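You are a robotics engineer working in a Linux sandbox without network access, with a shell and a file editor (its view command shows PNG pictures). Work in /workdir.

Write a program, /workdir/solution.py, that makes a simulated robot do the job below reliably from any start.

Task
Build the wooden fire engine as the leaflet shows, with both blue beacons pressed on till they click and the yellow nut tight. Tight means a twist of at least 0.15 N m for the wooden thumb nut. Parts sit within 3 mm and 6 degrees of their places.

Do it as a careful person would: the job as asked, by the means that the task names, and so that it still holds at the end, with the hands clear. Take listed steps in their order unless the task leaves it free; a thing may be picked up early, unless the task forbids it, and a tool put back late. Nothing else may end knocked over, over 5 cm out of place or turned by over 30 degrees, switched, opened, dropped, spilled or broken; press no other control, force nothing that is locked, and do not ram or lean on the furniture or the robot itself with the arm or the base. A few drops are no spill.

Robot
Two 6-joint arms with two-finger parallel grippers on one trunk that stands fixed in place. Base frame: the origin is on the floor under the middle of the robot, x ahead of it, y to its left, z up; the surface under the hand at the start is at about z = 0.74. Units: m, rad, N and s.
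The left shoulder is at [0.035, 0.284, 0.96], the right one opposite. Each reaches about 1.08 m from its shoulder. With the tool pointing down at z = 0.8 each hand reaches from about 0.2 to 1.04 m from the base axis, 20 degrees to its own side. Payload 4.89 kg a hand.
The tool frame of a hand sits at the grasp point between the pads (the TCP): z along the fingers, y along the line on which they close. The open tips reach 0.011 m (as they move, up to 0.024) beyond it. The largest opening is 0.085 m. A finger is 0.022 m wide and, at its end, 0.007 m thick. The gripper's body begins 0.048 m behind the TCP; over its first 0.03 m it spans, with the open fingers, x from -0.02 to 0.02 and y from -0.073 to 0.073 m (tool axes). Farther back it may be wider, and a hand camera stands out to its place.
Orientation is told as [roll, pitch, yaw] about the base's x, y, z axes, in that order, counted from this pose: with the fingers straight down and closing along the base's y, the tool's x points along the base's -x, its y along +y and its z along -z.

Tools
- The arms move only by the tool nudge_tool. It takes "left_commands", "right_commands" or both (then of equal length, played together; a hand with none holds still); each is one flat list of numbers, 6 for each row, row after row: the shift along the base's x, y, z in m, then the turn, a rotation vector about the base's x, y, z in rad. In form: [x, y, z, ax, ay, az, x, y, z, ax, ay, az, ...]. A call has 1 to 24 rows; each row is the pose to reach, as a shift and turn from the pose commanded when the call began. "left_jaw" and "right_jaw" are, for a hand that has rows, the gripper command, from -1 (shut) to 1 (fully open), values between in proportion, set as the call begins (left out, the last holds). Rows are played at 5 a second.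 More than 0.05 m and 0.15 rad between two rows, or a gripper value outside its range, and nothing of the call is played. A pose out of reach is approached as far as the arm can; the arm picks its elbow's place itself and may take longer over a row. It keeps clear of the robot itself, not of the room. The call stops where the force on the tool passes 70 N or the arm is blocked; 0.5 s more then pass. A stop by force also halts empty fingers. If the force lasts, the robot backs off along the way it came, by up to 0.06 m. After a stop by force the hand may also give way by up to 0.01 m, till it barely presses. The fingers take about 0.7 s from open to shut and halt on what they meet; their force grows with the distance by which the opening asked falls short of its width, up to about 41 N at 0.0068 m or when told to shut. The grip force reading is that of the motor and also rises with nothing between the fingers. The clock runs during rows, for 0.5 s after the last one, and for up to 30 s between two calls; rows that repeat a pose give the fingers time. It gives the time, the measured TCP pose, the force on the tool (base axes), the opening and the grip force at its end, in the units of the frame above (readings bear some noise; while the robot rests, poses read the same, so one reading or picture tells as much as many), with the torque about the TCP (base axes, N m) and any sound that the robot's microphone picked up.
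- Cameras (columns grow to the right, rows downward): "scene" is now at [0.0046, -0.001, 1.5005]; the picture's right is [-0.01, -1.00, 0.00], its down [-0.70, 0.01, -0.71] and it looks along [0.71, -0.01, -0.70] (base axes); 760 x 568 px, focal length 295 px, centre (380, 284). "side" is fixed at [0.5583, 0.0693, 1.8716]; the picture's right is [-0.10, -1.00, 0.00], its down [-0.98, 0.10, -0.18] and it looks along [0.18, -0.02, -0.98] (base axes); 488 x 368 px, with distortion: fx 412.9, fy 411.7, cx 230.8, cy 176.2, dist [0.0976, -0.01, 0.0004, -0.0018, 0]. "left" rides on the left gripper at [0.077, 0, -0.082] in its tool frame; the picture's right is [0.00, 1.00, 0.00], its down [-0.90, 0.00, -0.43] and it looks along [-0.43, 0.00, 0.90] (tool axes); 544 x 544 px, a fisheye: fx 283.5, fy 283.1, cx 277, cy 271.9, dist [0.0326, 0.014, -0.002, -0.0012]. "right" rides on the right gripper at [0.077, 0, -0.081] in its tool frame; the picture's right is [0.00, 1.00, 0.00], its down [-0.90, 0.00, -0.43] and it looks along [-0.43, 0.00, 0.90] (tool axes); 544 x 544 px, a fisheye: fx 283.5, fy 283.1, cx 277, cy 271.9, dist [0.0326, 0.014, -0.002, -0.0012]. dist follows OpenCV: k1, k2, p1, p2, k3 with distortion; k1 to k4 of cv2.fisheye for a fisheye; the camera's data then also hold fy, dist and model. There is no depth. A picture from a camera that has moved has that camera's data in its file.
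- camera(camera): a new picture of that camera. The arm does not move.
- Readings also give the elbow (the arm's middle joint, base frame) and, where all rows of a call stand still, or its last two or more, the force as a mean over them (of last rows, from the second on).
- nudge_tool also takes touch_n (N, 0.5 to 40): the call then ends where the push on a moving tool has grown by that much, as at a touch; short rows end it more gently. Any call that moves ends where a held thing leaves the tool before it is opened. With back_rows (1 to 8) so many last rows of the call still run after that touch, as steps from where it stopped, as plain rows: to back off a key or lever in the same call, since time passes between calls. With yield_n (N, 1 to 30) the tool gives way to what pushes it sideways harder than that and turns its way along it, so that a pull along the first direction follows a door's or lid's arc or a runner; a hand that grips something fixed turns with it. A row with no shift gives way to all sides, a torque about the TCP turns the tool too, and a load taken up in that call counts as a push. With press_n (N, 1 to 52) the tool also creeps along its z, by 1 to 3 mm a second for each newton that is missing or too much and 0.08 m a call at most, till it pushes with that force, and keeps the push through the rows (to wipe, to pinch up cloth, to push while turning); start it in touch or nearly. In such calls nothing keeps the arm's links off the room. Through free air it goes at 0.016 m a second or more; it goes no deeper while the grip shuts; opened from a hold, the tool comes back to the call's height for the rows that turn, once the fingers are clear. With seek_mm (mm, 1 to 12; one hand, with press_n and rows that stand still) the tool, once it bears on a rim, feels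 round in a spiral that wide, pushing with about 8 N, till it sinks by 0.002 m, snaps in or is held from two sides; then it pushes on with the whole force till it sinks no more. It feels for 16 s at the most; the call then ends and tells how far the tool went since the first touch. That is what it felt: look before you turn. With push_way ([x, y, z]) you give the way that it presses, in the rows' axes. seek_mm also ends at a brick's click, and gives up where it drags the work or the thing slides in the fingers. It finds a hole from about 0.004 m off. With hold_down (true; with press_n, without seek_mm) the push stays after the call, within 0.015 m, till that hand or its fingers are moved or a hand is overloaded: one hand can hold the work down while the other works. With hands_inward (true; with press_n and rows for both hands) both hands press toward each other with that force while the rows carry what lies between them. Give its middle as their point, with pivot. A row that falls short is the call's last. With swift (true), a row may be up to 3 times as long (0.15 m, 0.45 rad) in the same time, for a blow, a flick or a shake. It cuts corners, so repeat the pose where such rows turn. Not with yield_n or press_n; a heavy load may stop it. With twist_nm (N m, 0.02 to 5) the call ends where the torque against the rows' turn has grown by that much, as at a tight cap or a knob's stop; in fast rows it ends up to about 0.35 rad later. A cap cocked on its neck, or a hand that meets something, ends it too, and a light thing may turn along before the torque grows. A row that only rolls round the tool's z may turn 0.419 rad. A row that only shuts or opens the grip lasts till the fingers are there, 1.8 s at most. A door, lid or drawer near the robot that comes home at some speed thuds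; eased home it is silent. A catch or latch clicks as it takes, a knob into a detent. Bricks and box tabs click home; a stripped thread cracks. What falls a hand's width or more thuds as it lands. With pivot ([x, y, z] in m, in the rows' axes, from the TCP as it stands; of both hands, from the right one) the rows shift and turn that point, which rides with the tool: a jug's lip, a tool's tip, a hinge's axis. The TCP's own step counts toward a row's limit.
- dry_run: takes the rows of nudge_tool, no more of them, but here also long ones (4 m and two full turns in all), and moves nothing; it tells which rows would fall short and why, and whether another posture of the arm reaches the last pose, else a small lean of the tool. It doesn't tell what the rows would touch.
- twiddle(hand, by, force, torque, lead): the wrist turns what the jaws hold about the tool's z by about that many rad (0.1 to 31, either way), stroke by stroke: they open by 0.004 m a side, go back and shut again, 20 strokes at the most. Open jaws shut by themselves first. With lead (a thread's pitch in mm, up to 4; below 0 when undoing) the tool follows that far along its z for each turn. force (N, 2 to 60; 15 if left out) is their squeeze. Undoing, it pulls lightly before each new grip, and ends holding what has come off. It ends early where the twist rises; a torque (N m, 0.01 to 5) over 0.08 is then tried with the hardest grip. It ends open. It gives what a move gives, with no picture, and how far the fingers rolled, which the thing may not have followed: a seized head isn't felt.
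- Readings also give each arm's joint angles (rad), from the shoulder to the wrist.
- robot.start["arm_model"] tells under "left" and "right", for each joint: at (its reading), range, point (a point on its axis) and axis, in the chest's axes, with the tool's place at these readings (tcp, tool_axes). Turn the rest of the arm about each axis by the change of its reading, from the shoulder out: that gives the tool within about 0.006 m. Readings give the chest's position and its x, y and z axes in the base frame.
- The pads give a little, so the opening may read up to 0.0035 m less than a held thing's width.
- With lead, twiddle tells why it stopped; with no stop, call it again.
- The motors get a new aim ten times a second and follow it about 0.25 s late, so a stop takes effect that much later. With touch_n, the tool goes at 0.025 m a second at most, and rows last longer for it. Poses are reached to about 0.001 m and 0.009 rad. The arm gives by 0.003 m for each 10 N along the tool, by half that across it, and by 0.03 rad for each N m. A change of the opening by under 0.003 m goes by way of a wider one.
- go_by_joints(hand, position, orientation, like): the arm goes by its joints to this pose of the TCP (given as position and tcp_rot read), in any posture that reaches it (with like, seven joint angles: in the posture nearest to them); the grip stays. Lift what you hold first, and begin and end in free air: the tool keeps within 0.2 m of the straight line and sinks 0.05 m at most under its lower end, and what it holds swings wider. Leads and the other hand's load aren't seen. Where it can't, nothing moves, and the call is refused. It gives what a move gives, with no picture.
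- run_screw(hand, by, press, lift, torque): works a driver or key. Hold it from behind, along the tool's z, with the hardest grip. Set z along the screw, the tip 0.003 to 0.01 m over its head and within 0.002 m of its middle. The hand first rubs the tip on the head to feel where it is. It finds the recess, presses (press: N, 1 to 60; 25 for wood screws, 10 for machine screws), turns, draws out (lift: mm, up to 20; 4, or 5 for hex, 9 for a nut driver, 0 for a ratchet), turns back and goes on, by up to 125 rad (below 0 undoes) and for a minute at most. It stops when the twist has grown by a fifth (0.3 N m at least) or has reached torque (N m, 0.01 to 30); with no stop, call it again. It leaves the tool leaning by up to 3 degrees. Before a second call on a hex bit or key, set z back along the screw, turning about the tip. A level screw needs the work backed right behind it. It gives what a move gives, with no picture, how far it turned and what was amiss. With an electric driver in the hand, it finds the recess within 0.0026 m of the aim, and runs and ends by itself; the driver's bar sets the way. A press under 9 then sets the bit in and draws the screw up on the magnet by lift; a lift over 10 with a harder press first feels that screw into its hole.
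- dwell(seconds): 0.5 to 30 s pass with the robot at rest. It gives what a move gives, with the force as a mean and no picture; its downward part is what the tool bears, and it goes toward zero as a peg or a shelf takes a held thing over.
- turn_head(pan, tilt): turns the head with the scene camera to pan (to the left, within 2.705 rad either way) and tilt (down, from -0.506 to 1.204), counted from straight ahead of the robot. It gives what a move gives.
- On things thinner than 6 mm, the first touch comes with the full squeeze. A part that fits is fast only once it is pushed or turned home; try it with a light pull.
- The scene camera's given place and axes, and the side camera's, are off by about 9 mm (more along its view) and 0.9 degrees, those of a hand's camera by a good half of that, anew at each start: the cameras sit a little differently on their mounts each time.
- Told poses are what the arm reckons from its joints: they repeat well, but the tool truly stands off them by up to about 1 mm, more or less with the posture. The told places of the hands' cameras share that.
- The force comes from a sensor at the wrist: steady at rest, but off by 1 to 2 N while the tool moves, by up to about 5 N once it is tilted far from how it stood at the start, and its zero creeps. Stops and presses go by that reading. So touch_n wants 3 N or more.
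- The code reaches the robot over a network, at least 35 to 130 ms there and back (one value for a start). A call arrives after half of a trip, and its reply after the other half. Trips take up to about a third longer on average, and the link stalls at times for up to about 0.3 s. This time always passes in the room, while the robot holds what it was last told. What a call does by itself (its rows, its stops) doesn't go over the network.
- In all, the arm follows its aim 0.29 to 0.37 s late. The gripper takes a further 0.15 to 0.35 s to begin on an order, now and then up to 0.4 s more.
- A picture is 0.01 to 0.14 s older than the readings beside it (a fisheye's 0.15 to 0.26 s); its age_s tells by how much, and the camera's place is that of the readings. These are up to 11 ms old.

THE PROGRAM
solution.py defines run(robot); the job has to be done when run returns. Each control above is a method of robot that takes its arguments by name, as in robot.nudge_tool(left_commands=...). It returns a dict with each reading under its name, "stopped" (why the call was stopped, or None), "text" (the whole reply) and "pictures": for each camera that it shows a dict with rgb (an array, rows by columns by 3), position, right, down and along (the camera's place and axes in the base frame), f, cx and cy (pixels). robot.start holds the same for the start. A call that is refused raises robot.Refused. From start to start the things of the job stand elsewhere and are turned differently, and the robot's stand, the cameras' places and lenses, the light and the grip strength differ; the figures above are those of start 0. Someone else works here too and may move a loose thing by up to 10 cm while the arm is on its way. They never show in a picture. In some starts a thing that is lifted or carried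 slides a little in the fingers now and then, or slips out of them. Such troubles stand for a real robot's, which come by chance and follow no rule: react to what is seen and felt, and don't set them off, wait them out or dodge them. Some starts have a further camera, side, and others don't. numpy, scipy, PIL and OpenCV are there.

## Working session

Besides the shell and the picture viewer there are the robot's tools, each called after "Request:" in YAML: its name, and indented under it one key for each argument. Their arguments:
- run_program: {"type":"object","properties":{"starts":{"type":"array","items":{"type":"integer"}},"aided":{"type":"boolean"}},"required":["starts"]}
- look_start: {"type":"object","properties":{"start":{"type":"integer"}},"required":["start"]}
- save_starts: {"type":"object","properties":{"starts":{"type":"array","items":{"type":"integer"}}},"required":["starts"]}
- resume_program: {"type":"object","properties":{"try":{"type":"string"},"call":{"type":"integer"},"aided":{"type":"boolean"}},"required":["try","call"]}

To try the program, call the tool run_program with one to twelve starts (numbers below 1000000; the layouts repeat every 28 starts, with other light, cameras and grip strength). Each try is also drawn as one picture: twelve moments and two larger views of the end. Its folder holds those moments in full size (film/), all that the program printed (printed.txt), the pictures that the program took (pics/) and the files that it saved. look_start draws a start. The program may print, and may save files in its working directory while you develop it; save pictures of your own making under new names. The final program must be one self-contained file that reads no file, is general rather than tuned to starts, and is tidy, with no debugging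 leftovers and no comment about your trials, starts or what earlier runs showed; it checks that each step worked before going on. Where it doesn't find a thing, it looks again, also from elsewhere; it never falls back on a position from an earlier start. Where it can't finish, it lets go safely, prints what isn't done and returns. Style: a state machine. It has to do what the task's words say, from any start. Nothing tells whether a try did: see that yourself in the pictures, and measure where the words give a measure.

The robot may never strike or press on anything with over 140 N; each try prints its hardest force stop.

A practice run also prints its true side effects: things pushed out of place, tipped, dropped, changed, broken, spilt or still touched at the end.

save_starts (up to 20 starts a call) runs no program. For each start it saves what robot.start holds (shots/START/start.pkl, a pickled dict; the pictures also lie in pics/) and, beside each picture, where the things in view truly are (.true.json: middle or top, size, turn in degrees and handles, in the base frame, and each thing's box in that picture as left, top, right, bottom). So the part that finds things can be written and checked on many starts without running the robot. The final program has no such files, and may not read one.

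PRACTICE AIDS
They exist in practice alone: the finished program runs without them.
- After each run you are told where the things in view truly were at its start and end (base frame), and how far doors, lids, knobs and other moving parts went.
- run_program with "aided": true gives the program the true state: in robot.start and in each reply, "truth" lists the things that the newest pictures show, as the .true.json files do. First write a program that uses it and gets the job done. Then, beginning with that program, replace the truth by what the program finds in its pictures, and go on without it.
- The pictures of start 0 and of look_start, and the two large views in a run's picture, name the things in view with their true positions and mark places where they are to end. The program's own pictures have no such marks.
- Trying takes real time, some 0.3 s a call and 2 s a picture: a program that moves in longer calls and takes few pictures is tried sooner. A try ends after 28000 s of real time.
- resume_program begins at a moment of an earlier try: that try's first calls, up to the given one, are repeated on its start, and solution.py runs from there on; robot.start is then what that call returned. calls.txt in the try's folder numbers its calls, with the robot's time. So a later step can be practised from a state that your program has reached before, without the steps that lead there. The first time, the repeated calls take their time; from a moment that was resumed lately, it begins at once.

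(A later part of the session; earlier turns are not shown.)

```bash
cd /workdir && cat src/a_geometry.py
```

```text
"""Builds the wooden fire engine of the leaflet with two arms.

The hand cameras are calibrated on the spot, and 3-D models of the parts are fitted to the edges in their
pictures. A planner picks a hand and a grasp that reach both the part and its place without touching anything
else. A state machine (class Builder) takes the leaflet's steps in order and checks each by touch and by sight.
"""
import enum
import functools
import itertools
from collections import Counter, namedtuple

import cv2
import numpy as np
from scipy.linalg import block_diag
from scipy.spatial import cKDTree
from scipy.spatial.transform import Rotation

MM = 0.001
TABLE = 0.74
WIDEST = 0.085  # the gripper's largest opening
UP = np.array([0.0, 0.0, 1.0])
HANDS = ("left", "right")
SIDE = {"left": 1, "right": -1}
OTHER = {"left": "right", "right": "left"}


# ---------------------------------------------------------------------------------------------------- poses

def rotation(vector):
    return Rotation.from_rotvec(vector).as_matrix()


def rotvec(matrix):
    return Rotation.from_matrix(matrix).as_rotvec()


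def spin(yaw):
    c, s = np.cos(yaw), np.sin(yaw)
    return np.array([[c, -s, 0.0], [s, c, 0.0], [0.0, 0.0, 1.0]])


def unit(v):
    return v / (np.linalg.norm(v, axis=-1, keepdims=True) + 1e-12)


def wrap(angle, period=2 * np.pi):
    return (angle + period / 2) % period - period / 2


def boxed(points, low, high):
    """Those of the points that lie between two corners."""
    for axis in (1, 0, 2):
        points = points.compress((points[:, axis] > low[axis]) & (points[:, axis] < high[axis]), 0)
    return points


def ramp(value, low, high):
    return np.clip((value - low) / (high - low), 0, 1)


class Pose:
    """A rigid motion: the turn R, then the shift p."""

    def __init__(self, p=(0, 0, 0), R=None):
        self.p = np.array(p, float)
        self.R = np.eye(3) if R is None else R

    def __matmul__(self, other):
        return Pose(self.R @ other.p + self.p, self.R @ other.R)

    def __call__(self, points):
        return points @ self.R.T + self.p

    def inverse(self):
        return Pose(-self.R.T @ self.p, self.R.T)

    def shifted(self, shift):
        return Pose(self.p + shift, self.R)

    def raised(self, height):
        return self.shifted(UP * height)

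    def nudged(self, step):
        """Shifted by step[:3] and turned about its own origin by step[3:]."""
        return Pose(self.p + step[:3], rotation(step[3:]) @ self.R)

    def swung(self, angle, point):
        """Turned about the vertical through the point."""
        return Pose(point + spin(angle) @ (self.p - point), spin(angle) @ self.R)

    def step_to(self, other):
        return np.r_[other.p - self.p, rotvec(other.R @ self.R.T)]

    @property
    def yaw(self):
        return np.arctan2(self.R[1, 0], self.R[0, 0])

    @property
    def tilt(self):
        return np.arccos(np.clip(self.R[2, 2], -1, 1))


# --------------------------------------------------------------------------------------------------- solids

class Solids:
    """A set of boxes and cylinders (round about their own z), for sight lines and clearances."""

    def __init__(self, centre=(), axes=(), half=(), is_round=()):
        self.centre = np.reshape(centre, (-1, 3))
        self.axes = np.reshape(axes, (-1, 3, 3))
        self.half = np.reshape(half, (-1, 3))
        self.is_round = np.array(is_round, bool)

    @staticmethod
    def box(low, high, axes=None, is_round=False):
        """One solid from its corners in mm, which count along the given axes."""
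        low, high = np.minimum(low, high) * MM, np.maximum(low, high) * MM
        axes = np.eye(3) if axes is None else axes
        return Solids(axes @ (low + high) / 2, axes, (high - low) / 2, [is_round])

    @staticmethod
    def join(groups):
        groups = [Solids(), *groups]
        return Solids(*(np.concatenate([getattr(g, key) for g in groups])
                        for key in ("centre", "axes", "half", "is_round")))

    def at(self, pose):
        return Solids(pose(self.centre), pose.R @ self.axes, self.half, self.is_round)

    def grown(self, margin):
        return Solids(self.centre, self.axes, self.half + margin, self.is_round)

    def some(self, keep):
        return Solids(self.centre[keep], self.axes[keep], self.half[keep], self.is_round[keep])

    def local(self, points):
        """The points in the axes of each solid, as (solid, axis, point)."""
        axes = self.axes.transpose(0, 2, 1)
        return axes @ points.T - axes @ self.centre[:, :, None]

    def distances(self, points):
        """Signed distances, as (solid, point)."""
        q = np.abs(self.local(points))
        q[self.is_round, 0] = np.hypot(q[self.is_round, 0], q[self.is_round, 1])
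        q[self.is_round, 1] = 0
        q -= self.half[:, :, None]
        return np.sqrt((np.maximum(q, 0) ** 2).sum(1)) + np.minimum(q.max(1), 0)

    def bounds(self):
        """The lowest and the highest corner of a box along the frame's axes that holds them all."""
        spans = np.abs(self.axes * self.half[:, None])
        spans = np.where(self.is_round[:, None], np.hypot(spans[..., 0], spans[..., 1]) + spans[..., 2], spans.sum(2))
        return (self.centre - spans).min(0), (self.centre + spans).max(0)

    def gap(self, points, enough):
        """The least distance to any of the points, or enough if it is more."""
        low, high = self.bounds()
        return self.distances(boxed(points, low - enough, high + enough)).min(initial=enough)

    def surface(self, spacing):
        """Points all over the solids' faces and edges."""
        points = []
        for centre, axes, half, is_round in zip(self.centre, self.axes, self.half, self.is_round):
            q = np.stack(np.meshgrid(*(np.linspace(-1, 1, int(2 * h / spacing) + 2) for h in half)), -1).reshape(-1, 3)
            q = q[np.abs(q).max(1) > 0.999]
            if is_round:
                q[:, :2] = unit(q[:, :2]) * np.abs(q[:, :2]).max(1, keepdims=True)
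            points.append(centre + q * half @ axes.T)
        return np.vstack(points)

    def hide(self, points, eye):
        """Which of the points can't be seen from the eye."""
        if not len(points):
            return np.zeros(0, bool)
        middle = points.mean(0)
        line = eye - middle
        along = np.clip((self.centre - middle) @ line / (line @ line), 0, 1)
        aside = np.linalg.norm(self.centre - middle - along[:, None] * line, axis=1)
        near = self.some(aside < np.linalg.norm(self.half, axis=1) + np.linalg.norm(points - middle, axis=1).max())
        origin = near.local(points)
        way = near.local(eye[None]) - origin + 1e-12
        half = near.half[:, :, None]
        one, two = (-half - origin) / way, (half - origin) / way
        enter, leave = np.minimum(one, two).max(1), np.maximum(one, two).min(1)
        r = near.is_round
        o, w = origin[r, :2], way[r, :2]
        a, b, c = (w * w).sum(1), (o * w).sum(1), (o * o).sum(1) - half[r, 0] ** 2
        root = np.sqrt(np.maximum(b * b - a * c, 0))
        enter[r], leave[r] = np.maximum(enter[r], (-b - root) / a), np.minimum(leave[r], (-b + root) / a)
        return (np.maximum(enter, 0) < np.minimum(leave, 1)).any(0)


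def tip_reach(width):
    """How far the finger tips stand beyond the TCP at an opening; they swing on links."""
    return np.sqrt(0.05715 ** 2 - (width / 2 - 0.0054) ** 2) - 0.0325


@functools.lru_cache(maxsize=256)
def gripper_solids(width):
    """The gripper with its camera and wrist, in the tool frame."""
    h, tip = width / 2 / MM, tip_reach(width) / MM
    solids = [Solids.box((-20, -42, -105), (20, 42, -54)),
              Solids.box((-39, -39, -200), (39, 39, -102), is_round=True),
              Solids.box((-57, -17, -130), (-30, 17, -85)),
              Solids.box((35, -8, -132), (70, 8, -104)),
              Solids.box((63, -15, -122), (102, 15, -85))]
    for s in (1, -1):
        solids += [Solids.box((-11, s * h, tip - 38), (11, s * (h + 7.5), tip)),
                   Solids.box((-7.5, s * (h + 7), tip - 42), (7.5, s * (h + 14), tip - 6)),
                   Solids.box((-19.5, s * (h + 1), tip - 56), (19.5, s * (h + 15), tip - 38)),
                   Solids.box((-19.5, s * (h / 2 + 3), -90), (19.5, s * (h + 12), tip - 54)),
                   Solids.box((-14, s * (h + 10), tip - 62), (14, s * (h + 33), tip - 44)),
                   Solids.box((-14, s * (h + 10), -100), (14, s * (63 + h / 4), tip - 62))]
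    return Solids.join(solids)


EMPTY_HAND = Solids.join([gripper_solids(WIDEST), Solids.box((-20, -50, -55), (20, 50, 25))])  # at any opening


# ---------------------------------------------------------------------------------------- models of the parts

SHARP, SMOOTH, HOLLOW = 0, 1, 2
COLOURS = ("red", "wood", "yellow", "blue", "white", "grey", "black")


class Shape:
    """A part's solids, edges and coloured skin. It is drawn in mm, from the middle of its underside.

    turns: in how many ways it looks the same about its z (0: in any).
    """

    def __init__(self, name, size, turns):
        self.name, self.size, self.turns = name, np.array(size) * MM, turns
        self.solids = Solids()
        self.edges = np.zeros((0, 14))  # point, tangent, the two faces' normals, kind, feature
        self.limbs = np.zeros((0, 9))   # point on the axis, axis, radius, slope, feature
        self.skin = np.zeros((0, 7))    # point, normal, colour
        self.spacing = 3.0 if max(size) > 100 else 2.5 if max(size) > 62 else 1.8
        self.features = itertools.count()

    def _stations(self, length, spacing):
        count = max(1, int(round(length / spacing)))
        return ((np.arange(count) + 0.5) / count)[:, None]

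    def add(self, table, points, *columns):
        rows = np.hstack([points * MM] + [np.broadcast_to(c, (len(points), np.shape(c)[-1])) for c in columns])
        setattr(self, table, np.vstack([getattr(self, table), rows]))

    def line(self, a, b, one, two):
        points = a + (b - a) * self._stations(np.linalg.norm(b - a), self.spacing)
        self.add("edges", points, unit(b - a), one, two, [SHARP, next(self.features)])

    def prism(self, corners, z0, z1, colour):
        corners = np.c_[corners, np.zeros(len(corners))]
        paint = [COLOURS.index(colour)]
        low, span = corners.min(0), np.ptp(corners, axis=0)
        face = np.array([low + span * (u, v, 0) for u in self._stations(span[0], 2 * self.spacing)[:, 0]
                         for v in self._stations(span[1], 2 * self.spacing)[:, 0]])
        for a, b, c in zip(corners, np.roll(corners, -1, 0), np.roll(corners, -2, 0)):
            out = unit(np.cross(b - a, UP))
            self.line(a + UP * z1, b + UP * z1, out, UP)
            self.line(a + UP * z0, b + UP * z0, out, -UP)
            self.line(b + UP * z0, b + UP * z1, out, unit(np.cross(c - b, UP)))
            face = face[(face - a) @ out < -1]
            for z in z0 + (z1 - z0) * self._stations(z1 - z0, 8):
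                self.add("skin", a + UP * z + (b - a) * self._stations(np.linalg.norm(b - a), 8), out, paint)
        self.add("skin", face + UP * z1, UP, paint)
        self.add("skin", face + UP * z0, -UP, paint)
        return self

    def block(self, low, high, colour):
        self.solids = Solids.join([self.solids, Solids.box(low, high)])
        corners = [(low[0], low[1]), (high[0], low[1]), (high[0], high[1]), (low[0], high[1])]
        return self.prism(corners, low[2], high[2], colour)

    def slab(self, colour):
        x, y, z = self.size / MM
        return self.block((-x / 2, -y / 2, 0), (x / 2, y / 2, z), colour)

    def _ring(self, radius, spacing, axes):
        angle = 2 * np.pi * self._stations(max(2 * np.pi * radius, 12 * spacing), spacing)
        return np.cos(angle) * axes[:, 0] + np.sin(angle) * axes[:, 1]

    def _rims(self, profile, origin, axes, painted=()):
        """The circles at the corners of a profile of (radius, height) that has the wood on its left.

        At the painted ones the colour changes, so they show however blunt they are.
        """
        axis = axes[:, 2]
        for before, (r, z), after in zip(profile, profile[1:], profile[2:]):
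            a, b = unit(np.subtract((r, z), before)), unit(np.subtract(after, (r, z)))
            kind = SHARP if z in painted else HOLLOW if a[0] * b[1] < a[1] * b[0] else SMOOTH if a @ b > 0.3 else SHARP
            if kind == HOLLOW and a @ b > 0.3:
                continue
            out = self._ring(r, 0.7 * self.spacing, axes)
            self.add("edges", origin + r * out + z * axis, np.cross(axis, out),
                     a[1] * out - a[0] * axis, b[1] * out - b[0] * axis, [kind, next(self.features)])

    def turned(self, profile, colours, origin=(0, 0, 0), axes=np.eye(3), painted=()):
        """A turned piece, from its profile of (radius, height), bottom to top, with one colour a stretch."""
        origin, axis = np.array(origin, float), axes[:, 2]
        self._rims(profile, origin, axes, painted)
        for (r0, z0), (r1, z1), colour in zip(profile, profile[1:], itertools.cycle(colours.split())):
            length = np.hypot(r1 - r0, z1 - z0)
            if z1 > z0:
                t = self._stations(length, self.spacing)
                self.add("limbs", origin + (z0 + t * (z1 - z0)) * axis, axis, (r0 + t * (r1 - r0)) * MM,
                         [(r1 - r0) / (z1 - z0), next(self.features)])
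                r, foot = min(r0, r1), origin @ axes
                self.solids = Solids.join([self.solids, Solids.box(foot + (-r, -r, z0), foot + (r, r, z1), axes, True)])
            for t in self._stations(length, 2 * self.spacing)[:, 0] if length > 2 and colour != "-" else ():
                r, z = r0 + t * (r1 - r0), z0 + t * (z1 - z0)
                out = self._ring(r, 2 * self.spacing, axes)
                self.add("skin", origin + r * out + z * axis, ((z1 - z0) * out - (r1 - r0) * axis) / length,
                         [COLOURS.index(colour)])
        return self

    def dowel(self, x, y, top, foot):
        self.turned([(5, foot), (4, foot), (4, top - 1.2), (2.8, top), (0, top)], "wood", (x, y, 0))
        self.edges[np.isclose(self.edges[:, 2], (top - 1.2) * MM), 12] = SHARP  # the chamfer catches the light
        return self

    def include(self, other, shift):
        """Takes in another shape at a shift in m."""
        self.solids = Solids.join([self.solids, other.solids.at(Pose(shift))])
        for table in ("edges", "limbs", "skin"):
            rows = getattr(other, table).copy()
            rows[:, :3] += shift
            if table != "skin":
                rows[:, -1] += 1000 * next(self.features)
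            setattr(self, table, np.vstack([getattr(self, table), rows]))
        return self

    def drilled(self, places, radius=4.5, top=None):
        """Holes right through; with top, a recess in the face at that height."""
        z = self.size[2] / MM if top is None else top
        profile = [(radius + 1, z), (radius, z), (radius, 0), (radius + 1, 0)]
        for x, y in places:
            self._rims(profile if top is None else profile[:3], np.array([x, y, 0.0]), np.eye(3))
            self.skin = self.skin[np.hypot(*(self.skin[:, :2] / MM - (x, y)).T) > radius + 1]
        return self

    def cloud(self):
        return self.solids.surface(0.007 if self.size.min() < 0.1 else 0.012)

    def outline(self, eye):
        """Points, tangents and feature numbers of the edges that show from the eye, all in the part's frame."""
        e = self.edges
        sight = unit(eye - e[:, :3])
        one, two = (sight * e[:, 6:9]).sum(1) > 0, (sight * e[:, 9:12]).sum(1) > 0
        e = e[np.select([e[:, 12] == SHARP, e[:, 12] == SMOOTH], [one | two, one ^ two], one & two)]
        points, tangents, features = [e[:, :3]], [e[:, 3:6]], [e[:, 13]]
        centre, axis, radius, slope = self.limbs[:, :3], self.limbs[:, 3:6], self.limbs[:, 6:7], self.limbs[:, 7:8]
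        height = ((eye - centre) * axis).sum(1, keepdims=True)
        across = eye - centre - height * axis
        cos = (radius + slope * height) / (np.linalg.norm(across, axis=1, keepdims=True) + 1e-9)
        shows = np.abs(cos[:, 0]) < 0.98
        for s in (1, -1) if shows.any() else ():
            out = cos * unit(across) + s * np.sqrt(np.maximum(1 - cos ** 2, 0)) * np.cross(axis, unit(across))
            points.append((centre + radius * out)[shows])
            tangents.append(unit(axis + slope * out)[shows])
            features.append(self.limbs[shows, 8])
        points, tangents, features = np.vstack(points), np.vstack(tangents), np.concatenate(features)
        seen = ~self.solids.grown(-0.2 * MM).hide(points, eye)
        return points[seen], tangents[seen], features[seen]


# Places on the chassis in mm: x to its rear, y across, and the height over the table.
BED = 36
CAB_DOWELS = (-92, 16, 121), (-92, -16, 121)
POST, TANK_PEG, LOCKER_PEG = (-46.6, 0, 108), (-10.5, 0, 58), (21.6, 0, 58)
SCREW, REEL_PEG = (57.6, 0, 119), (96, 0, 66)
DRIVER_SEAT, REAR_STAND = (-128, 0, 62), (131, 0, BED)


def chassis_shape():
    shape = Shape("chassis", (307, 94, 121), 1)
    shape.block((-150, -28, 16), (150, 28, BED), "wood").drilled([REAR_STAND[:2]], 11.55, BED)
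    shape.block((-157, -30, 18), (-150, 30, 32), "black")
    for tip in (*CAB_DOWELS, POST, TANK_PEG, LOCKER_PEG, SCREW, REEL_PEG):
        shape.dowel(*tip, BED)
    for x, s in itertools.product((-110, 87), (1, -1)):
        shape.turned([(12, -5.7), (20, -5.7), (21.5, -4), (21.5, 4), (20, 5.7), (12, 5.7)], "black", (x, s * 38, 22),
                     rotation([-s * np.pi / 2, 0, 0]))
    return shape


def ladder_shape():
    shape = Shape("ladder", (142, 38, 12), 2)
    for s in (1, -1):
        shape.block((-71, 16 * s - 3, 0), (71, 16 * s + 3, 12), "wood")
        shape.block((52 * s - 10, -13, 0), (52 * s + 10, 13, 12), "wood")
    for x in (-28, -14, 0, 14, 28):
        shape.turned([(2, -13), (2, 13)], "wood", (x, 0, 6), rotation([np.pi / 2, 0, 0]))
    x, y = np.abs(shape.edges[:, :2].T) / MM
    shape.edges = shape.edges[(np.abs(y - 13) > 0.1) | (np.abs(x - 52) > 10.1)]
    return shape.drilled([(-52, 0), (52, 0)])


def nut_shape():
    shape = Shape("nut", (28, 32.3, 16), 6)
    shape.solids = Solids.join(Solids.box((-14, -8.08, 0), (14, 8.08, 16), spin(k * np.pi / 3)) for k in range(3))
    corners = [spin((k + 0.5) * np.pi / 3)[:2, 0] * 16.17 for k in range(6)]
    return shape.prism(corners, 0, 16, "yellow").drilled([(0, 0)], 4)


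def leaflet_shape():
    """The card leans back on its stand. It is drawn from the middle of its lower edge."""
    shape = Shape("leaflet", (190, 420, 258), 1)
    axes = rotation([0, np.radians(30), 0])
    shape.solids = Solids.join([Solids.box((0, -210, 0), (4, 210, 300), axes), Solids.box((0, -210, 0), (192, 210, 4))])
    front, across, rise = -axes[:, 0], axes[:, 1], axes[:, 2]
    shape.line(-210 * across, 210 * across, front, -rise)
    for s in (1, -1):
        shape.line(210 * s * across, 210 * s * across + 180 * rise, front, s * across)
    shape.add("skin", np.outer(np.linspace(-200, 200, 20), across) + 4 * rise, front, [COLOURS.index("white")])
    return shape


LEAFLET = leaflet_shape()
CARTON = Shape("carton", (150, 200, 100), 2).slab("wood")
CHASSIS = chassis_shape()
CAB = Shape("cab block", (72, 56, 26), 1).slab("red").drilled([(20, 16), (20, -16)]).drilled([(-16, 0)], 11.6)
WALL = Shape("cab wall", (32, 56, 38), 2).slab("white").drilled([(0, 16), (0, -16)])
ROOF = Shape("cab roof", (68, 56, 11), 1).slab("red").drilled([(11, 16), (11, -16)])
TANK = Shape("water tank", (66, 56, 36), 2).slab("red").drilled([(18, 0), (-18, 0)])
LOCKER = Shape("locker", (66, 56, 36), 2).slab("grey").drilled([(18, 0), (-18, 0)])
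DECK = Shape("deck board", (134, 56, 10), 2).slab("wood").drilled([(52, 0), (-52, 0)])
REST = Shape("ladder rest", (22, 44, 14), 2).slab("white").drilled([(0, 0)])
RING = Shape("turntable ring", (38, 38, 14), 0).turned([(0, 0), (19, 0), (19, 14), (0, 14)], "black").drilled([(0, 0)])
LADDER = ladder_shape()
NUT = nut_shape()
REEL = Shape("hose reel", (34, 34, 26), 0).turned(
    [(0, 0), (17, 0), (17, 3), (15, 3), (15, 23), (17, 23), (17, 26), (0, 26)], "red red - - - red red").drilled([(0, 0)])
BEACON = Shape("beacon", (18, 18, 21), 0).turned([(0, 0), (8.6, 0), (8.6, 17), (4, 21), (0, 21)], "blue")
FIGURE = Shape("firefighter", (21.5, 21.5, 61), 0).turned(
    [(0, 0), (9.7, 0), (10.5, 0.8), (10.5, 24.5), (10.5, 29.2), (10.5, 33), (7, 37), (9, 39), (9, 50), (11, 50),
     (11, 51.2), (8.5, 55), (7.5, 58), (4, 61), (0, 61)],
    "black - black yellow black - - wood - - yellow yellow yellow yellow", painted=(24.5, 29.2))


class Step:
    """A step of the leaflet: a part, its seat on the chassis, and the tips of its dowels or the rim of its recess.

    perch: how high over its seat the part comes to rest by itself.
    """

    def __init__(self, shape, seat, tips, perch=0):
        self.shape, self.seat, self.tips, self.perch = shape, Pose(np.array(seat) * MM), np.array(tips) * MM, perch * MM
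        self.entries = self.tips[:, 2] - self.seat.p[2]  # the heights over the seat at which it meets them
        self.guides = Shape("guides", (24, 24, 24), 1)
        for x, y, top in tips:
            if shape is FIGURE:
                self.guides.drilled([(x, y)], 11.6, top)
            else:
                self.guides.dowel(x, y, top, seat[2])


STEPS = (Step(CAB, (-112, 0, BED), CAB_DOWELS),
         Step(FIGURE, (-128, 0, BED), [DRIVER_SEAT]),
         Step(WALL, (-92, 0, 62), CAB_DOWELS),
         Step(ROOF, (-103, 0, 100), CAB_DOWELS),
         Step(BEACON, (-92, 16, 111), CAB_DOWELS[:1]),
         Step(BEACON, (-92, -16, 111), CAB_DOWELS[1:]),
         Step(TANK, (-28.6, 0, BED), [POST, TANK_PEG]),
         Step(LOCKER, (39.6, 0, BED), [SCREW, LOCKER_PEG]),
         Step(DECK, (5.5, 0, 72), [SCREW, POST]),
         Step(REST, (-46.6, 0, 82), [POST]),
         Step(RING, (57.6, 0, 82), [SCREW]),
         Step(LADDER, (5.5, 0, 96), [SCREW, POST]),
         Step(NUT, (57.6, 0, 108), [SCREW], perch=7),
         Step(REEL, (96, 0, BED), [REEL_PEG]),
         Step(FIGURE, (131, 0, 22), [REAR_STAND]))


@functools.lru_cache(maxsize=None)
def engine_shape(count):
    """The chassis with the parts of so many steps on it."""
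    shape = Shape(f"engine after {count} steps", CHASSIS.size / MM, 1).include(CHASSIS, 0 * UP)
    for step in STEPS[:count]:
        shape.include(step.shape, step.seat.p)
    return shape


class Thing:
    """A part and where it is believed to be."""

    def __init__(self, shape, pose):
        self.shape, self.pose = shape, pose

    @property
    def solids(self):
        return self.shape.solids.at(self.pose)

    @property
    def middle(self):
        return self.pose(UP * self.shape.size[2] / 2)

    @property
    def height(self):
        return np.abs(self.pose.R[2]) @ self.shape.size


UPRIGHT = Pose()


@functools.lru_cache(maxsize=None)
def rests(shape):
    """The poses in which a shape can lie on a level plane: upright, fallen on a side, and last upside down."""
    quarter = np.pi / 2
    falls = [(0, quarter, 0), (quarter, 0, 0), (0, -quarter, 0)][:{1: 3, 2: 2}.get(shape.turns, 1)]
    fallen = [Pose(R=rotation(fall)) for fall in (*falls, (np.pi, 0, 0))]
    return [UPRIGHT] + [pose.shifted(-pose(UP * shape.size[2] / 2) + UP * (np.abs(pose.R[2]) @ shape.size) / 2)
                        for pose in fallen if np.abs(pose.R[2]) @ shape.size < 4 * shape.size[2]]


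def rest_of(thing):
    return max(rests(thing.shape), key=lambda rest: rest.R[2] @ thing.pose.R[2])


def settled(thing):
    """The thing's pose put level and down on the table."""
    rest = rest_of(thing)
    foot = thing.pose @ rest.inverse()
    return Pose([*foot.p[:2], TABLE], spin(foot.yaw)) @ rest


def solids_of(things):
    return Solids.join(thing.solids for thing in things)
```

```bash
cd /workdir && cat src/b_vision.py src/c_search.py
```

```text
# --------------------------------------------------------------------------------------------------- vision

Trace = namedtuple("Trace", "points pixels normals gain features")


class View:
    """A picture of a hand camera. mounts holds, for each hand, the camera's pose in the tool frame."""

    def __init__(self, picture, hand, tool, width, mounts):
        self.hand, self.tool, self.mounts = hand, tool, mounts
        self.focal = np.array([picture["f"], picture["fy"]])
        self.centre = np.array([picture["cx"], picture["cy"]])
        self.dist = picture["dist"]
        self.rgb = np.ascontiguousarray(picture["rgb"])
        solids = gripper_solids(width)
        self.fingers = solids.some(solids.centre[:, 2] > -0.1).at(tool)
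        self.slack = Pose()

    @property
    def camera(self):
        return self.tool @ self.mounts[self.hand] @ self.slack

    def project(self, points):
        camera = self.camera
        q = (points - camera.p) @ camera.R
        r = np.hypot(q[..., 0], q[..., 1]) + 1e-12
        angle = np.minimum(np.arctan2(r, q[..., 2]), 1.5)
        a2, k = angle * angle, self.dist
        scale = angle * (1 + a2 * (k[0] + a2 * (k[1] + a2 * (k[2] + a2 * k[3])))) / r
        return q[..., :2] * scale[..., None] * self.focal + self.centre

    def covers(self, pixels, border=6):
        rows, columns = self.rgb.shape[:2]
        u, v = pixels[..., 0], pixels[..., 1]
        in_lens = np.linalg.norm((pixels - self.centre) / self.focal, axis=-1) < 1.08
        return in_lens & (u > border) & (v > border) & (u < columns - border) & (v < rows - border)

    def blockers(self, things, margin=1.5 * MM):
        return Solids.join([self.fingers, solids_of(things)]).grown(margin)

    def trace(self, thing, blockers):
        """The thing's visible edge points; gain tells the pixels along the normal for each metre of shift."""
        eye = self.camera.p
        points, tangents, features = thing.shape.outline(thing.pose.inverse()(eye))
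        points, tangents = thing.pose(points), tangents @ thing.pose.R.T
        keep = self.covers(self.project(points)) & (np.abs((unit(eye - points) * tangents).sum(1)) < 0.97)
        keep[keep] = ~blockers.hide(points[keep], eye)
        points, tangents, features = points[keep], tangents[keep], features[keep]
        pixels, flow = self.flow(points)
        along = unit(np.einsum("nk,nkp->np", tangents, flow))
        normals = np.c_[-along[:, 1], along[:, 0]]
        return Trace(points, pixels, normals, np.einsum("nkp,np->nk", flow, normals), features)

    def flow(self, points):
        """The points' pixels, and how these move with the points."""
        pixels = self.project(points)
        return pixels, (self.project(points[:, None] + 1e-5 * np.eye(3)) - pixels[:, None]) / 1e-5

    def edge_peaks(self, trace, reach):
        """The picture's edges along each normal of a trace: their offsets (pixels) and their merits (0 to 1)."""
        steps = np.arange(-reach - 1, reach + 1.01, 0.5)
        tangents = np.c_[trace.normals[:, 1], -trace.normals[:, 0]]
        line = trace.pixels[:, None] + steps[:, None] * trace.normals[:, None]
        left, middle, right = (sample(smoothed(self), line + s * tangents[:, None], cv2.INTER_CUBIC)
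                               for s in (-1.2, 0, 1.2))
        mean = (left + middle + right) / 3
        slope = np.linalg.norm(mean[:, 2:] - mean[:, :-2], axis=2)
        before, here, after = slope[:, :-2], slope[:, 1:-1], slope[:, 2:]
        sideways = np.linalg.norm(right - left, axis=2)[:, 2:-2] / 2.4
        floor = 3.0 + 0.025 * mean[:, 2:-2].mean(2)
        merit = here ** 2 / (here ** 2 + 4 * sideways ** 2 + floor ** 2)
        merit *= (here > before) & (here >= after) & (merit > 0.15)
        merit *= np.sqrt(here / (cv2.dilate(here, np.ones((1, 13), np.uint8)) + 1e-6))
        offset = steps[2:-2] + np.clip(0.25 * (after - before) / np.maximum(2 * here - before - after, 1e-6), -0.3, 0.3)
        best = np.argsort(-merit, axis=1)[:, :4]
        return np.take_along_axis(offset, best, 1), np.take_along_axis(merit, best, 1)


def sample(image, pixels, how=cv2.INTER_LINEAR):
    """The image's values at pixels given as (row, column, 2)."""
    return cv2.remap(image, np.ascontiguousarray(pixels, np.float32), None, how, borderMode=cv2.BORDER_REPLICATE)


def smoothed(view):
    return cv2.GaussianBlur(view.rgb.astype(np.float32), (0, 0), 0.7)


def edge_field(image, blur):
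    """Two channels that tell the way (as a doubled angle) and the clearness of the edge at each pixel."""
    gx, gy = (cv2.Sobel(image, cv2.CV_32F, k, 1 - k, scale=0.125) for k in (1, 0))
    total = np.ones((1, 3), np.float32)
    xx, yy, xy = (cv2.GaussianBlur(cv2.transform(m, total), (0, 0), 0.7) for m in (gx * gx, gy * gy, gx * gy))
    energy = xx + yy
    norm = np.maximum(energy, cv2.GaussianBlur(energy, (0, 0), 1.5)) + (2.0 + 0.007 * cv2.transform(image, total)) ** 2
    return cv2.GaussianBlur(cv2.merge([(xx - yy) / norm, 2 * xy / norm]), (0, 0), blur)


def view_edges(view):
    return edge_field(smoothed(view), 1.0)


def doubled(normals):
    return np.c_[normals[:, 0] ** 2 - normals[:, 1] ** 2, 2 * normals[:, 0] * normals[:, 1]]


def slide(views, thing, others, span, step, turns=(0.0,), ways=np.eye(3)[:2], axis=UP):
    """The best pose on a grid of shifts along two ways and of turns about an axis, and its score."""
    grid = np.arange(-round(span / step), round(span / step) + 1) * step
    shifts = np.array(list(itertools.product(grid, grid))) @ ways
    blockers = [view.blockers(others) for view in views]
    best = (-1.0, thing.pose)
    for turn in turns:
        R = rotation(axis * turn)
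        trial = Thing(thing.shape, Pose(thing.middle + R @ (thing.pose.p - thing.middle), R @ thing.pose.R))
        score, count = np.zeros(len(shifts)), 20
        for view, blocker in zip(views, blockers):
            trace = view.trace(trial, blocker)
            if len(trace.points):
                some = slice(None, None, 1 + len(trace.points) // 150)
                field = sample(view_edges(view), view.project(trace.points[some] + shifts[:, None]))
                score += (field * doubled(trace.normals[some])).sum((1, 2))
                count += field.shape[1]
        if score.max() / count > best[0]:
            best = (score.max() / count, trial.pose.shifted(shifts[score.argmax()]))
    return best


def crowding(trace):
    """A low weight for the edge points that have another edge so close by that the two blur into one."""
    weight = np.ones(len(trace.points))
    i, j = cKDTree(trace.pixels).query_pairs(5.0, output_type="ndarray").T
    gap = np.abs(((trace.pixels[i] - trace.pixels[j]) * trace.normals[i]).sum(1))
    close = ((trace.features[i] != trace.features[j]) & (gap > 0.4) & (gap < 3.0)
             & (np.abs((trace.normals[i] * trace.normals[j]).sum(1)) > 0.9))
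    weight[i[close]] = weight[j[close]] = 0.15
    return weight


def lever(trace, origin):
    """How the edge points move along their normals when their body shifts, or turns about the origin."""
    return np.c_[trace.gain, np.cross(trace.points - origin, trace.gain)]


def match(offsets, merits, expected, blur):
    """For each edge point, where its edge lies in the picture and how sure that is."""
    weights = merits * np.exp(-0.5 * ((offsets - expected[:, None]) / blur) ** 2)
    total = weights.sum(1)
    return (weights * offsets).sum(1) / (total + 1e-9), total / (total + 0.25)


def stiffness(shift_mm, turn_deg, axes=np.eye(3)):
    """A prior on a pose, from its spreads along and about the given axes."""
    both = np.kron(np.eye(2), axes)
    spread = np.r_[np.ones(3) * shift_mm * MM, np.radians(np.ones(3) * turn_deg)]
    return both @ np.diag(spread ** -2.0) @ both.T


ON_TABLE = stiffness((20, 20, 0.2), (0.04, 0.04, 5))


def fit(views, thing, others, prior=ON_TABLE, reaches=(4, 2.5), anchor=None):
    """Moves the thing so that its edges fall on those in the pictures."""
    anchor = anchor or thing.pose
    blockers = [view.blockers(others) for view in views]
    for reach in reaches:
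        rows = []
        for view, blocker in zip(views, blockers):
            trace = view.trace(thing, blocker)
            if len(trace.points) > 3:
                rows.append((lever(trace, thing.pose.p), *view.edge_peaks(trace, reach), crowding(trace)))
        if not rows:
            return
        J, offsets, merits, trust = (np.concatenate(column) for column in zip(*rows))
        step, pull = np.zeros(6), prior @ thing.pose.step_to(anchor)
        for blur in np.geomspace(reach / 2, 0.6, 6):
            target, weight = match(offsets, merits, J @ step, blur)
            weighted = J.T * weight * trust
            step = np.linalg.solve(weighted @ J + prior, weighted @ target + pull)
        thing.pose = thing.pose.nudged(step)


def adjust(views, things, reaches):
    """Fits the things, the cameras' mounts and the arm's small error at each picture all together."""
    mounts = views[0].mounts
    keys = [*HANDS, *views, *things]
    slots = {key: np.arange(6) + 6 * k for k, key in enumerate(keys)}
    told, anchors = dict(mounts), [thing.pose for thing in things]
    for reach in reaches:
        priors = [(stiffness(6, 1), (told[hand].inverse() @ mounts[hand]).step_to(Pose())) for hand in HANDS]
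        priors += [(stiffness(0.25, 0.04), view.slack.step_to(Pose())) for view in views]
        priors += [(ON_TABLE, thing.pose.step_to(anchor)) for thing, anchor in zip(things, anchors)]
        rows = []
        for view, thing in itertools.product(views, things):
            if np.linalg.norm(thing.pose.p - view.camera.p) > 0.5:
                continue
            trace = view.trace(thing, view.blockers([t for t in things if t is not thing], 2.5 * MM))
            if len(trace.points) > 10:
                seen = -lever(trace, view.camera.p) @ np.kron(np.eye(2), view.camera.R)
                rows.append((np.r_[slots[view.hand], slots[view], slots[thing]],
                             np.c_[seen, seen, lever(trace, thing.pose.p)], *view.edge_peaks(trace, reach),
                             crowding(trace)))
        step = np.zeros(6 * len(keys))
        for blur in np.geomspace(reach / 2, 0.6, 5):
            A = block_diag(*(prior for prior, _ in priors))
            b = np.concatenate([prior @ way for prior, way in priors])
            for slot, J, offsets, merits, trust in rows:
                target, weight = match(offsets, merits, J @ step[slot], blur)
                weighted = J.T * weight * trust
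                A[np.ix_(slot, slot)] += weighted @ J
                b[slot] += weighted @ target
            step = np.linalg.solve(A, b)
        for hand in HANDS:
            mounts[hand] = mounts[hand] @ Pose().nudged(step[slots[hand]])
        for view in views:
            view.slack = view.slack @ Pose().nudged(step[slots[view]])
        for thing in things:
            thing.pose = thing.pose.nudged(step[slots[thing]])


def calibrate(views, chassis):
    """Finds the cameras' mounts from where each picture shows the roughly known chassis."""
    mounts = views[0].mounts
    rows = []
    for view in views:
        if len(view.trace(chassis, view.blockers([])).points) < 200:
            continue
        score, pose = slide([view], chassis, [], 0.024, 0.002, np.radians([-4, -2, 0, 2, 4]))
        seen = Thing(CHASSIS, pose)
        fit([view], seen, [], stiffness(6, (0.7, 0.7, 3)), (6, 4, 2.5))
        trace = view.trace(seen, view.blockers([]))
        if score > 0.2 and len(trace.points) > 100:
            J = np.zeros((len(trace.points), 18))
            k = 6 * HANDS.index(view.hand)
            J[:, k:k + 6] = -lever(trace, view.camera.p) @ np.kron(np.eye(2), view.camera.R)
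            J[:, 12:] = lever(trace, seen.pose.p)
            rows.append((J, J[:, 12:] @ chassis.pose.step_to(seen.pose)))
    weights, step = np.ones(len(rows)), np.zeros(18)
    for _ in range(12 if rows else 0):
        A = block_diag(stiffness(3, 0.3), stiffness(3, 0.3), 30 * ON_TABLE)
        step = np.linalg.solve(A + sum(w * J.T @ J for w, (J, _) in zip(weights, rows)),
                               sum(w * J.T @ d for w, (J, d) in zip(weights, rows)))
        weights = np.array([1 / (1 + np.mean((J @ step - d) ** 2)) for J, d in rows])
    for k, hand in enumerate(HANDS):
        mounts[hand] = mounts[hand] @ Pose().nudged(step[6 * k:6 * k + 6])
    chassis.pose = chassis.pose.nudged(step[12:] * (1, 1, 0, 0, 0, 1))
    adjust(views, [chassis], (4, 2.5))


# ------------------------------------------------------------------------------------------- finding things

WORK_AREA = np.array([[0.48, -0.78], [1.30, 0.78]])


def level_grid(area, cell, z):
    x, y = np.meshgrid(np.arange(*area[:, 0], cell), np.arange(*area[:, 1], cell), indexing="ij")
    return np.stack([x, y, np.full_like(x, z)], -1)


def colour_maps(view):
    """For each of COLOURS, how well each pixel fits it. The table serves as the grey card."""
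    rgb = smoothed(view)
    floor = level_grid(np.array([[0.62, -0.5], [1.02, 0.5]]), 0.01, TABLE).reshape(-1, 3)
    floor = floor[view.covers(view.project(floor))]
    floor = floor[~view.blockers([], 3 * MM).hide(floor, view.camera.p)]
    floor = floor[np.argsort(np.linalg.norm(floor - view.camera.p, axis=1))[:1500]]
    card = sample(rgb, view.project(floor)[None])[0] if len(floor) > 50 else rgb[100:300:8, 100:450:8].reshape(-1, 3)
    tint = np.median((card + 1) / (card.mean(1, keepdims=True) + 1), 0)
    r, g, b = cv2.split(np.log(rgb / tint + 10))
    light = rgb.mean(2) / (np.percentile(card.mean(1), 60) + 1)
    warm, golden = r - g, g - b
    red = ramp(warm - golden, 0.12, 0.3) * ramp(warm, 0.1, 0.2)
    yellow = ramp(golden - warm, 0.25, 0.4)
    wood = ramp(golden, 0.08, 0.16) * (1 - red) * (1 - yellow)
    blue = ramp(-warm - golden, 0.18, 0.35)
    plain = (1 - red) * (1 - ramp(golden, 0.1, 0.2))
    maps = (red, wood, yellow, blue, plain * (1 - blue) * ramp(light, 0.6, 1.1),
            plain * (1 - blue) * ramp(light, 0.2, 0.4), plain * ramp(light, 0.85, 0.55))
    return [(255 * m).astype(np.uint8) for m in maps]


def nearest_views(views, thing, count=4):
    """The views that show the thing best."""
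    probes = thing.pose(thing.shape.edges[::15, :3])

    def merit(view):
        shown = view.covers(view.project(probes)) & ~view.blockers([]).hide(probes, view.camera.p)
        return shown.mean() / np.linalg.norm(view.camera.p - thing.middle)
    return sorted(views, key=merit, reverse=True)[:count]


def plainly_shown(view, thing, others):
    """Whether the view is near enough and open enough to tell if the thing is there."""
    if np.linalg.norm(view.camera.p - thing.middle) > 0.36:
        return False
    whole = len(thing.shape.outline(thing.pose.inverse()(view.camera.p))[0])
    return len(view.trace(thing, view.blockers(others, 3 * MM)).points) > min(0.6 * whole, 200)


def agreement(views, thing, others):
    """The shares of the thing's edges and of its colours that the pictures bear out."""
    edges, colours = [np.zeros(10)], [np.full(2, 0.5)]
    shape, pose = thing.shape, thing.pose
    points, normals = pose(shape.skin[:, :3]), shape.skin[:, 3:6] @ pose.R.T
    paints = shape.skin[:, 6].astype(int)
    paints[paints == COLOURS.index("white")] = COLOURS.index("grey")  # as it looks in the shade
    for view in views:
        blockers, eye = view.blockers(others), view.camera.p
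        trace = view.trace(thing, blockers)
        if len(trace.points):
            offsets, merits = view.edge_peaks(trace, 2.5)
            found = (ramp(merits, 0.1, 0.5) * np.exp(-0.5 * (offsets / 1.1) ** 2)).max(1)
            edges.append(found[(crowding(trace) > 0.5) | (np.arange(len(found)) % 4 == 0)])
        pixels = view.project(points)
        shown = view.covers(pixels) & ((unit(eye - points) * normals).sum(1) > 0.3)
        shown[shown] = ~Solids.join([blockers, thing.solids.grown(-0.3 * MM)]).hide(points[shown], eye)
        for paint in np.unique(paints[shown]):
            colours.append(sample(colour_maps(view)[paint], pixels[None, shown & (paints == paint)])[0] / 255)
    return np.concatenate(edges).mean(), np.concatenate(colours).mean()


def rate(views, thing, others):
    """How sure it is, from 0 to 1, that the thing is where it is believed to be."""
    edges, colours = agreement(views, thing, others)
    return edges * ramp(colours, 0.2, 0.85)


def open_pixels(view, things):
    """A mask of the pixels that show neither the gripper nor any of the things."""
    rows, columns = view.rgb.shape[:2]
    mask = view.covers(np.stack(np.meshgrid(np.arange(columns), np.arange(rows)), -1)).astype(np.uint8)
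    solids = Solids.join([view.fingers.grown(3 * MM), solids_of(things).grown(2 * MM)])
    lattice = np.array(list(itertools.product((-1, 0, 1), repeat=3)))
    for centre, axes, half in zip(solids.centre, solids.axes, solids.half):
        cuts = np.ceil(half / 0.03).astype(int)
        for piece in itertools.product(*(np.arange(1 - n, n, 2) for n in cuts)):
            pixels = view.project(centre + (lattice + piece) * half / cuts @ axes.T)
            cv2.fillConvexPoly(mask, cv2.convexHull(pixels.round().astype(np.int32)), 0)
    return mask.astype(np.float32)


class Plan:
    """Maps of level planes over the table, merged from several views. What lies at a plane's height comes out
    sharp in its map; all else is smeared."""

    def __init__(self, views, known, area=WORK_AREA, cell=2 * MM):
        self.views, self.area, self.cell = views, area, cell
        self.masks = [open_pixels(view, known) for view in views]
        self.levels = {}

    def level(self, height):
        """The edge field and the colour maps at a height over the table."""
        key = int(round(height / 0.005))
        if key not in self.levels:
            grid = level_grid(self.area, self.cell, TABLE + key * 0.005)
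            merged = np.zeros(grid.shape[:2] + (2 + len(COLOURS),), np.float32)
            total = np.full(grid.shape[:2], 0.03, np.float32)
            for view, mask in zip(self.views, self.masks):
                eye = view.camera.p
                low, high = ((eye[:2] + [[-0.42], [0.42]] - self.area[0]) / self.cell).astype(int).clip(0)
                part = np.s_[low[0]:high[0], low[1]:high[1]]
                if min(grid[part].shape[:2]) < 4:
                    continue
                pixels = view.project(grid[part]).astype(np.float32)
                steep = unit(eye - grid[part])[..., 2].astype(np.float32)
                weight = cv2.erode(sample(mask, pixels), None) * ramp(steep, 0.5, 1.0) ** 2
                layers = [sample(m, pixels) / np.float32(255) for m in colour_maps(view)]
                merged[part] += weight[..., None] * np.dstack([edge_field(sample(smoothed(view), pixels), 0.6), *layers])
                total[part] += weight
            self.levels[key] = merged / total[..., None]
        return self.levels[key][..., :2], self.levels[key][..., 2:]

    def candidates(self, shape, rest, count):
        """The likeliest poses of a shape that lies on the table in a given way, from its outline seen from above."""
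        points, tangents, _ = shape.outline(rest.inverse()(UP * 0.6))
        points, tangents = rest(points), tangents @ rest.R.T
        height = np.median(points[:, 2])
        level = np.abs(points[:, 2] - height) < 0.012
        skin = shape.skin[shape.skin[:, 3:6] @ rest.R[2] > 0.3]
        edges, colours = self.level(height)
        edges = cv2.split(np.ascontiguousarray(edges))
        spread = rest(skin[:, :3])[:, :2].std(0).mean()
        colour = cv2.GaussianBlur(colours[..., np.bincount(skin[:, 6].astype(int)).argmax()].copy(), (0, 0),
                                  0.7 * spread / self.cell)
        radius = np.linalg.norm(points[:, :2], axis=1).max()
        reach = int(radius / self.cell) + 2
        turns = shape.turns if rest is UPRIGHT else 1
        period = 2 * np.pi / max(turns, 1)
        yaws = np.linspace(0, period, int(period * radius / (2 * self.cell)) + 1 if turns else 1, endpoint=False)
        best, best_yaw = np.zeros_like(colour), np.zeros_like(colour)
        for yaw in yaws:
            cells = ((points[level] @ spin(yaw).T)[:, :2] / self.cell).round().astype(int) + reach
            kernel = np.zeros((2 * reach + 1, 2 * reach + 1, 2), np.float32)
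            np.add.at(kernel, tuple(cells.T), doubled((tangents[level] @ spin(yaw).T)[:, :2] * (1, -1)) / len(cells))
            score = sum(cv2.filter2D(e, -1, k) for e, k in zip(edges, cv2.split(kernel)))
            best_yaw[score > best] = yaw
            best = np.maximum(best, score)
        best *= ramp(colour, 0.1, 0.5)
        poses = []
        while len(poses) < count and best.max() > 0.04:
            i, j = np.unravel_index(best.argmax(), best.shape)
            poses.append(Pose([*(self.area[0] + np.array([i, j]) * self.cell), TABLE], spin(best_yaw[i, j])) @ rest)
            cv2.circle(best, (int(j), int(i)), int(max(0.012, radius / 3 - 0.02) / self.cell), 0, -1)
        return poses


def about_turn(thing):
    """The thing's pose after half a turn on the spot."""
    return thing.pose.swung(np.pi, thing.middle)


def overlap(one, two):
    if np.linalg.norm(one.middle - two.middle) > (np.linalg.norm(one.shape.size) + np.linalg.norm(two.shape.size)) / 2:
        return False
    return any(a.solids.distances(np.vstack([b.pose(b.shape.skin[:, :3]), b.solids.centre])).min() < -2.5 * MM
               for a, b in ((one, two), (two, one)))


def find_large(plan, shape, tries):
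    """A large thing, to within a centimetre or so even where the views aren't calibrated yet."""
    best = (0.2, None)
    for pose in plan.candidates(shape, UPRIGHT, tries):
        for trial in (Thing(shape, pose), Thing(shape, about_turn(Thing(shape, pose)))):
            fits = [slide([view], trial, [], 0.026, 0.002, np.radians([-4, -2, 0, 2, 4]))
                    for view in nearest_views(plan.views, trial, 2)]
            score = np.mean([score for score, _ in fits])
            if score > best[0]:
                best = (score, Thing(shape, fits[0][1]))
    find_large.score = best[0]  # DEV
    return best[1]


SURE = 0.42  # the least rating at which a thing counts as found


def find_parts(views, wanted, known, area=WORK_AREA, fallen=False):
    """As many of the wanted shapes as the views show beside the known things."""
    plan = Plan(views, known, area)
    trials = []
    for shape in dict.fromkeys(wanted):
        for rest in rests(shape)[:-1] if fallen else [UPRIGHT]:
            for pose in plan.candidates(shape, rest, 4 + wanted.count(shape)):
                one_way = shape.turns == 1 or rest is not UPRIGHT
                for start in (pose, about_turn(Thing(shape, pose)))[:1 + one_way]:
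                    thing = Thing(shape, start)
                    near = nearest_views(views, thing)
                    fit(near, thing, known)
                    trials.append((rate(near, thing, known), thing))
    found, wanted = [], list(wanted)
    for rating, thing in sorted(trials, key=lambda trial: -trial[0]):
        thing.rating = rating  # DEV
        if rating > SURE and thing.shape in wanted and not any(overlap(thing, other) for other in known + found):
            wanted.remove(thing.shape)
            found.append(thing)
    find_parts.trials = trials  # DEV
    return found


def sight_load(view, shape, held):
    """The pose of a held part in the tool frame. It may have slid down and tipped between the pads since held."""
    closing, before = view.tool.R[:, 1], view.tool @ held
    level = unit(np.cross(closing, UP))
    axes = np.c_[level, closing, np.cross(level, closing)]
    firm, slid = stiffness((0.3, 0.3, 0.05), (0.03, 0.08, 0.03), axes), stiffness((0.1, 0.3, 1), (0.03, 0.3, 0.03), axes)
    trials = []
    for drop in (0, -2, 2, 4, 6, 8, 11, 14):
        part = Thing(shape, before.raised(-drop * MM))
        fit([view], part, [], slid if drop else firm, (3, 2.5))
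        aside, _, sunk = (before.p - part.pose.p) @ axes / MM
        doubt = 0.03 * bool(drop) + max(0.005 * sunk, -0.035 * sunk) + 0.04 * aside ** 2
        trials.append((agreement([view], part, [])[0] - doubt, view.tool.inverse() @ part.pose))
    log("  in hand", np.round([t[0] for t in trials], 2), held.step_to(max(trials, key=lambda t: t[0])[1]) * 1000)  # DEV
    return max(trials, key=lambda trial: trial[0])[1]
```

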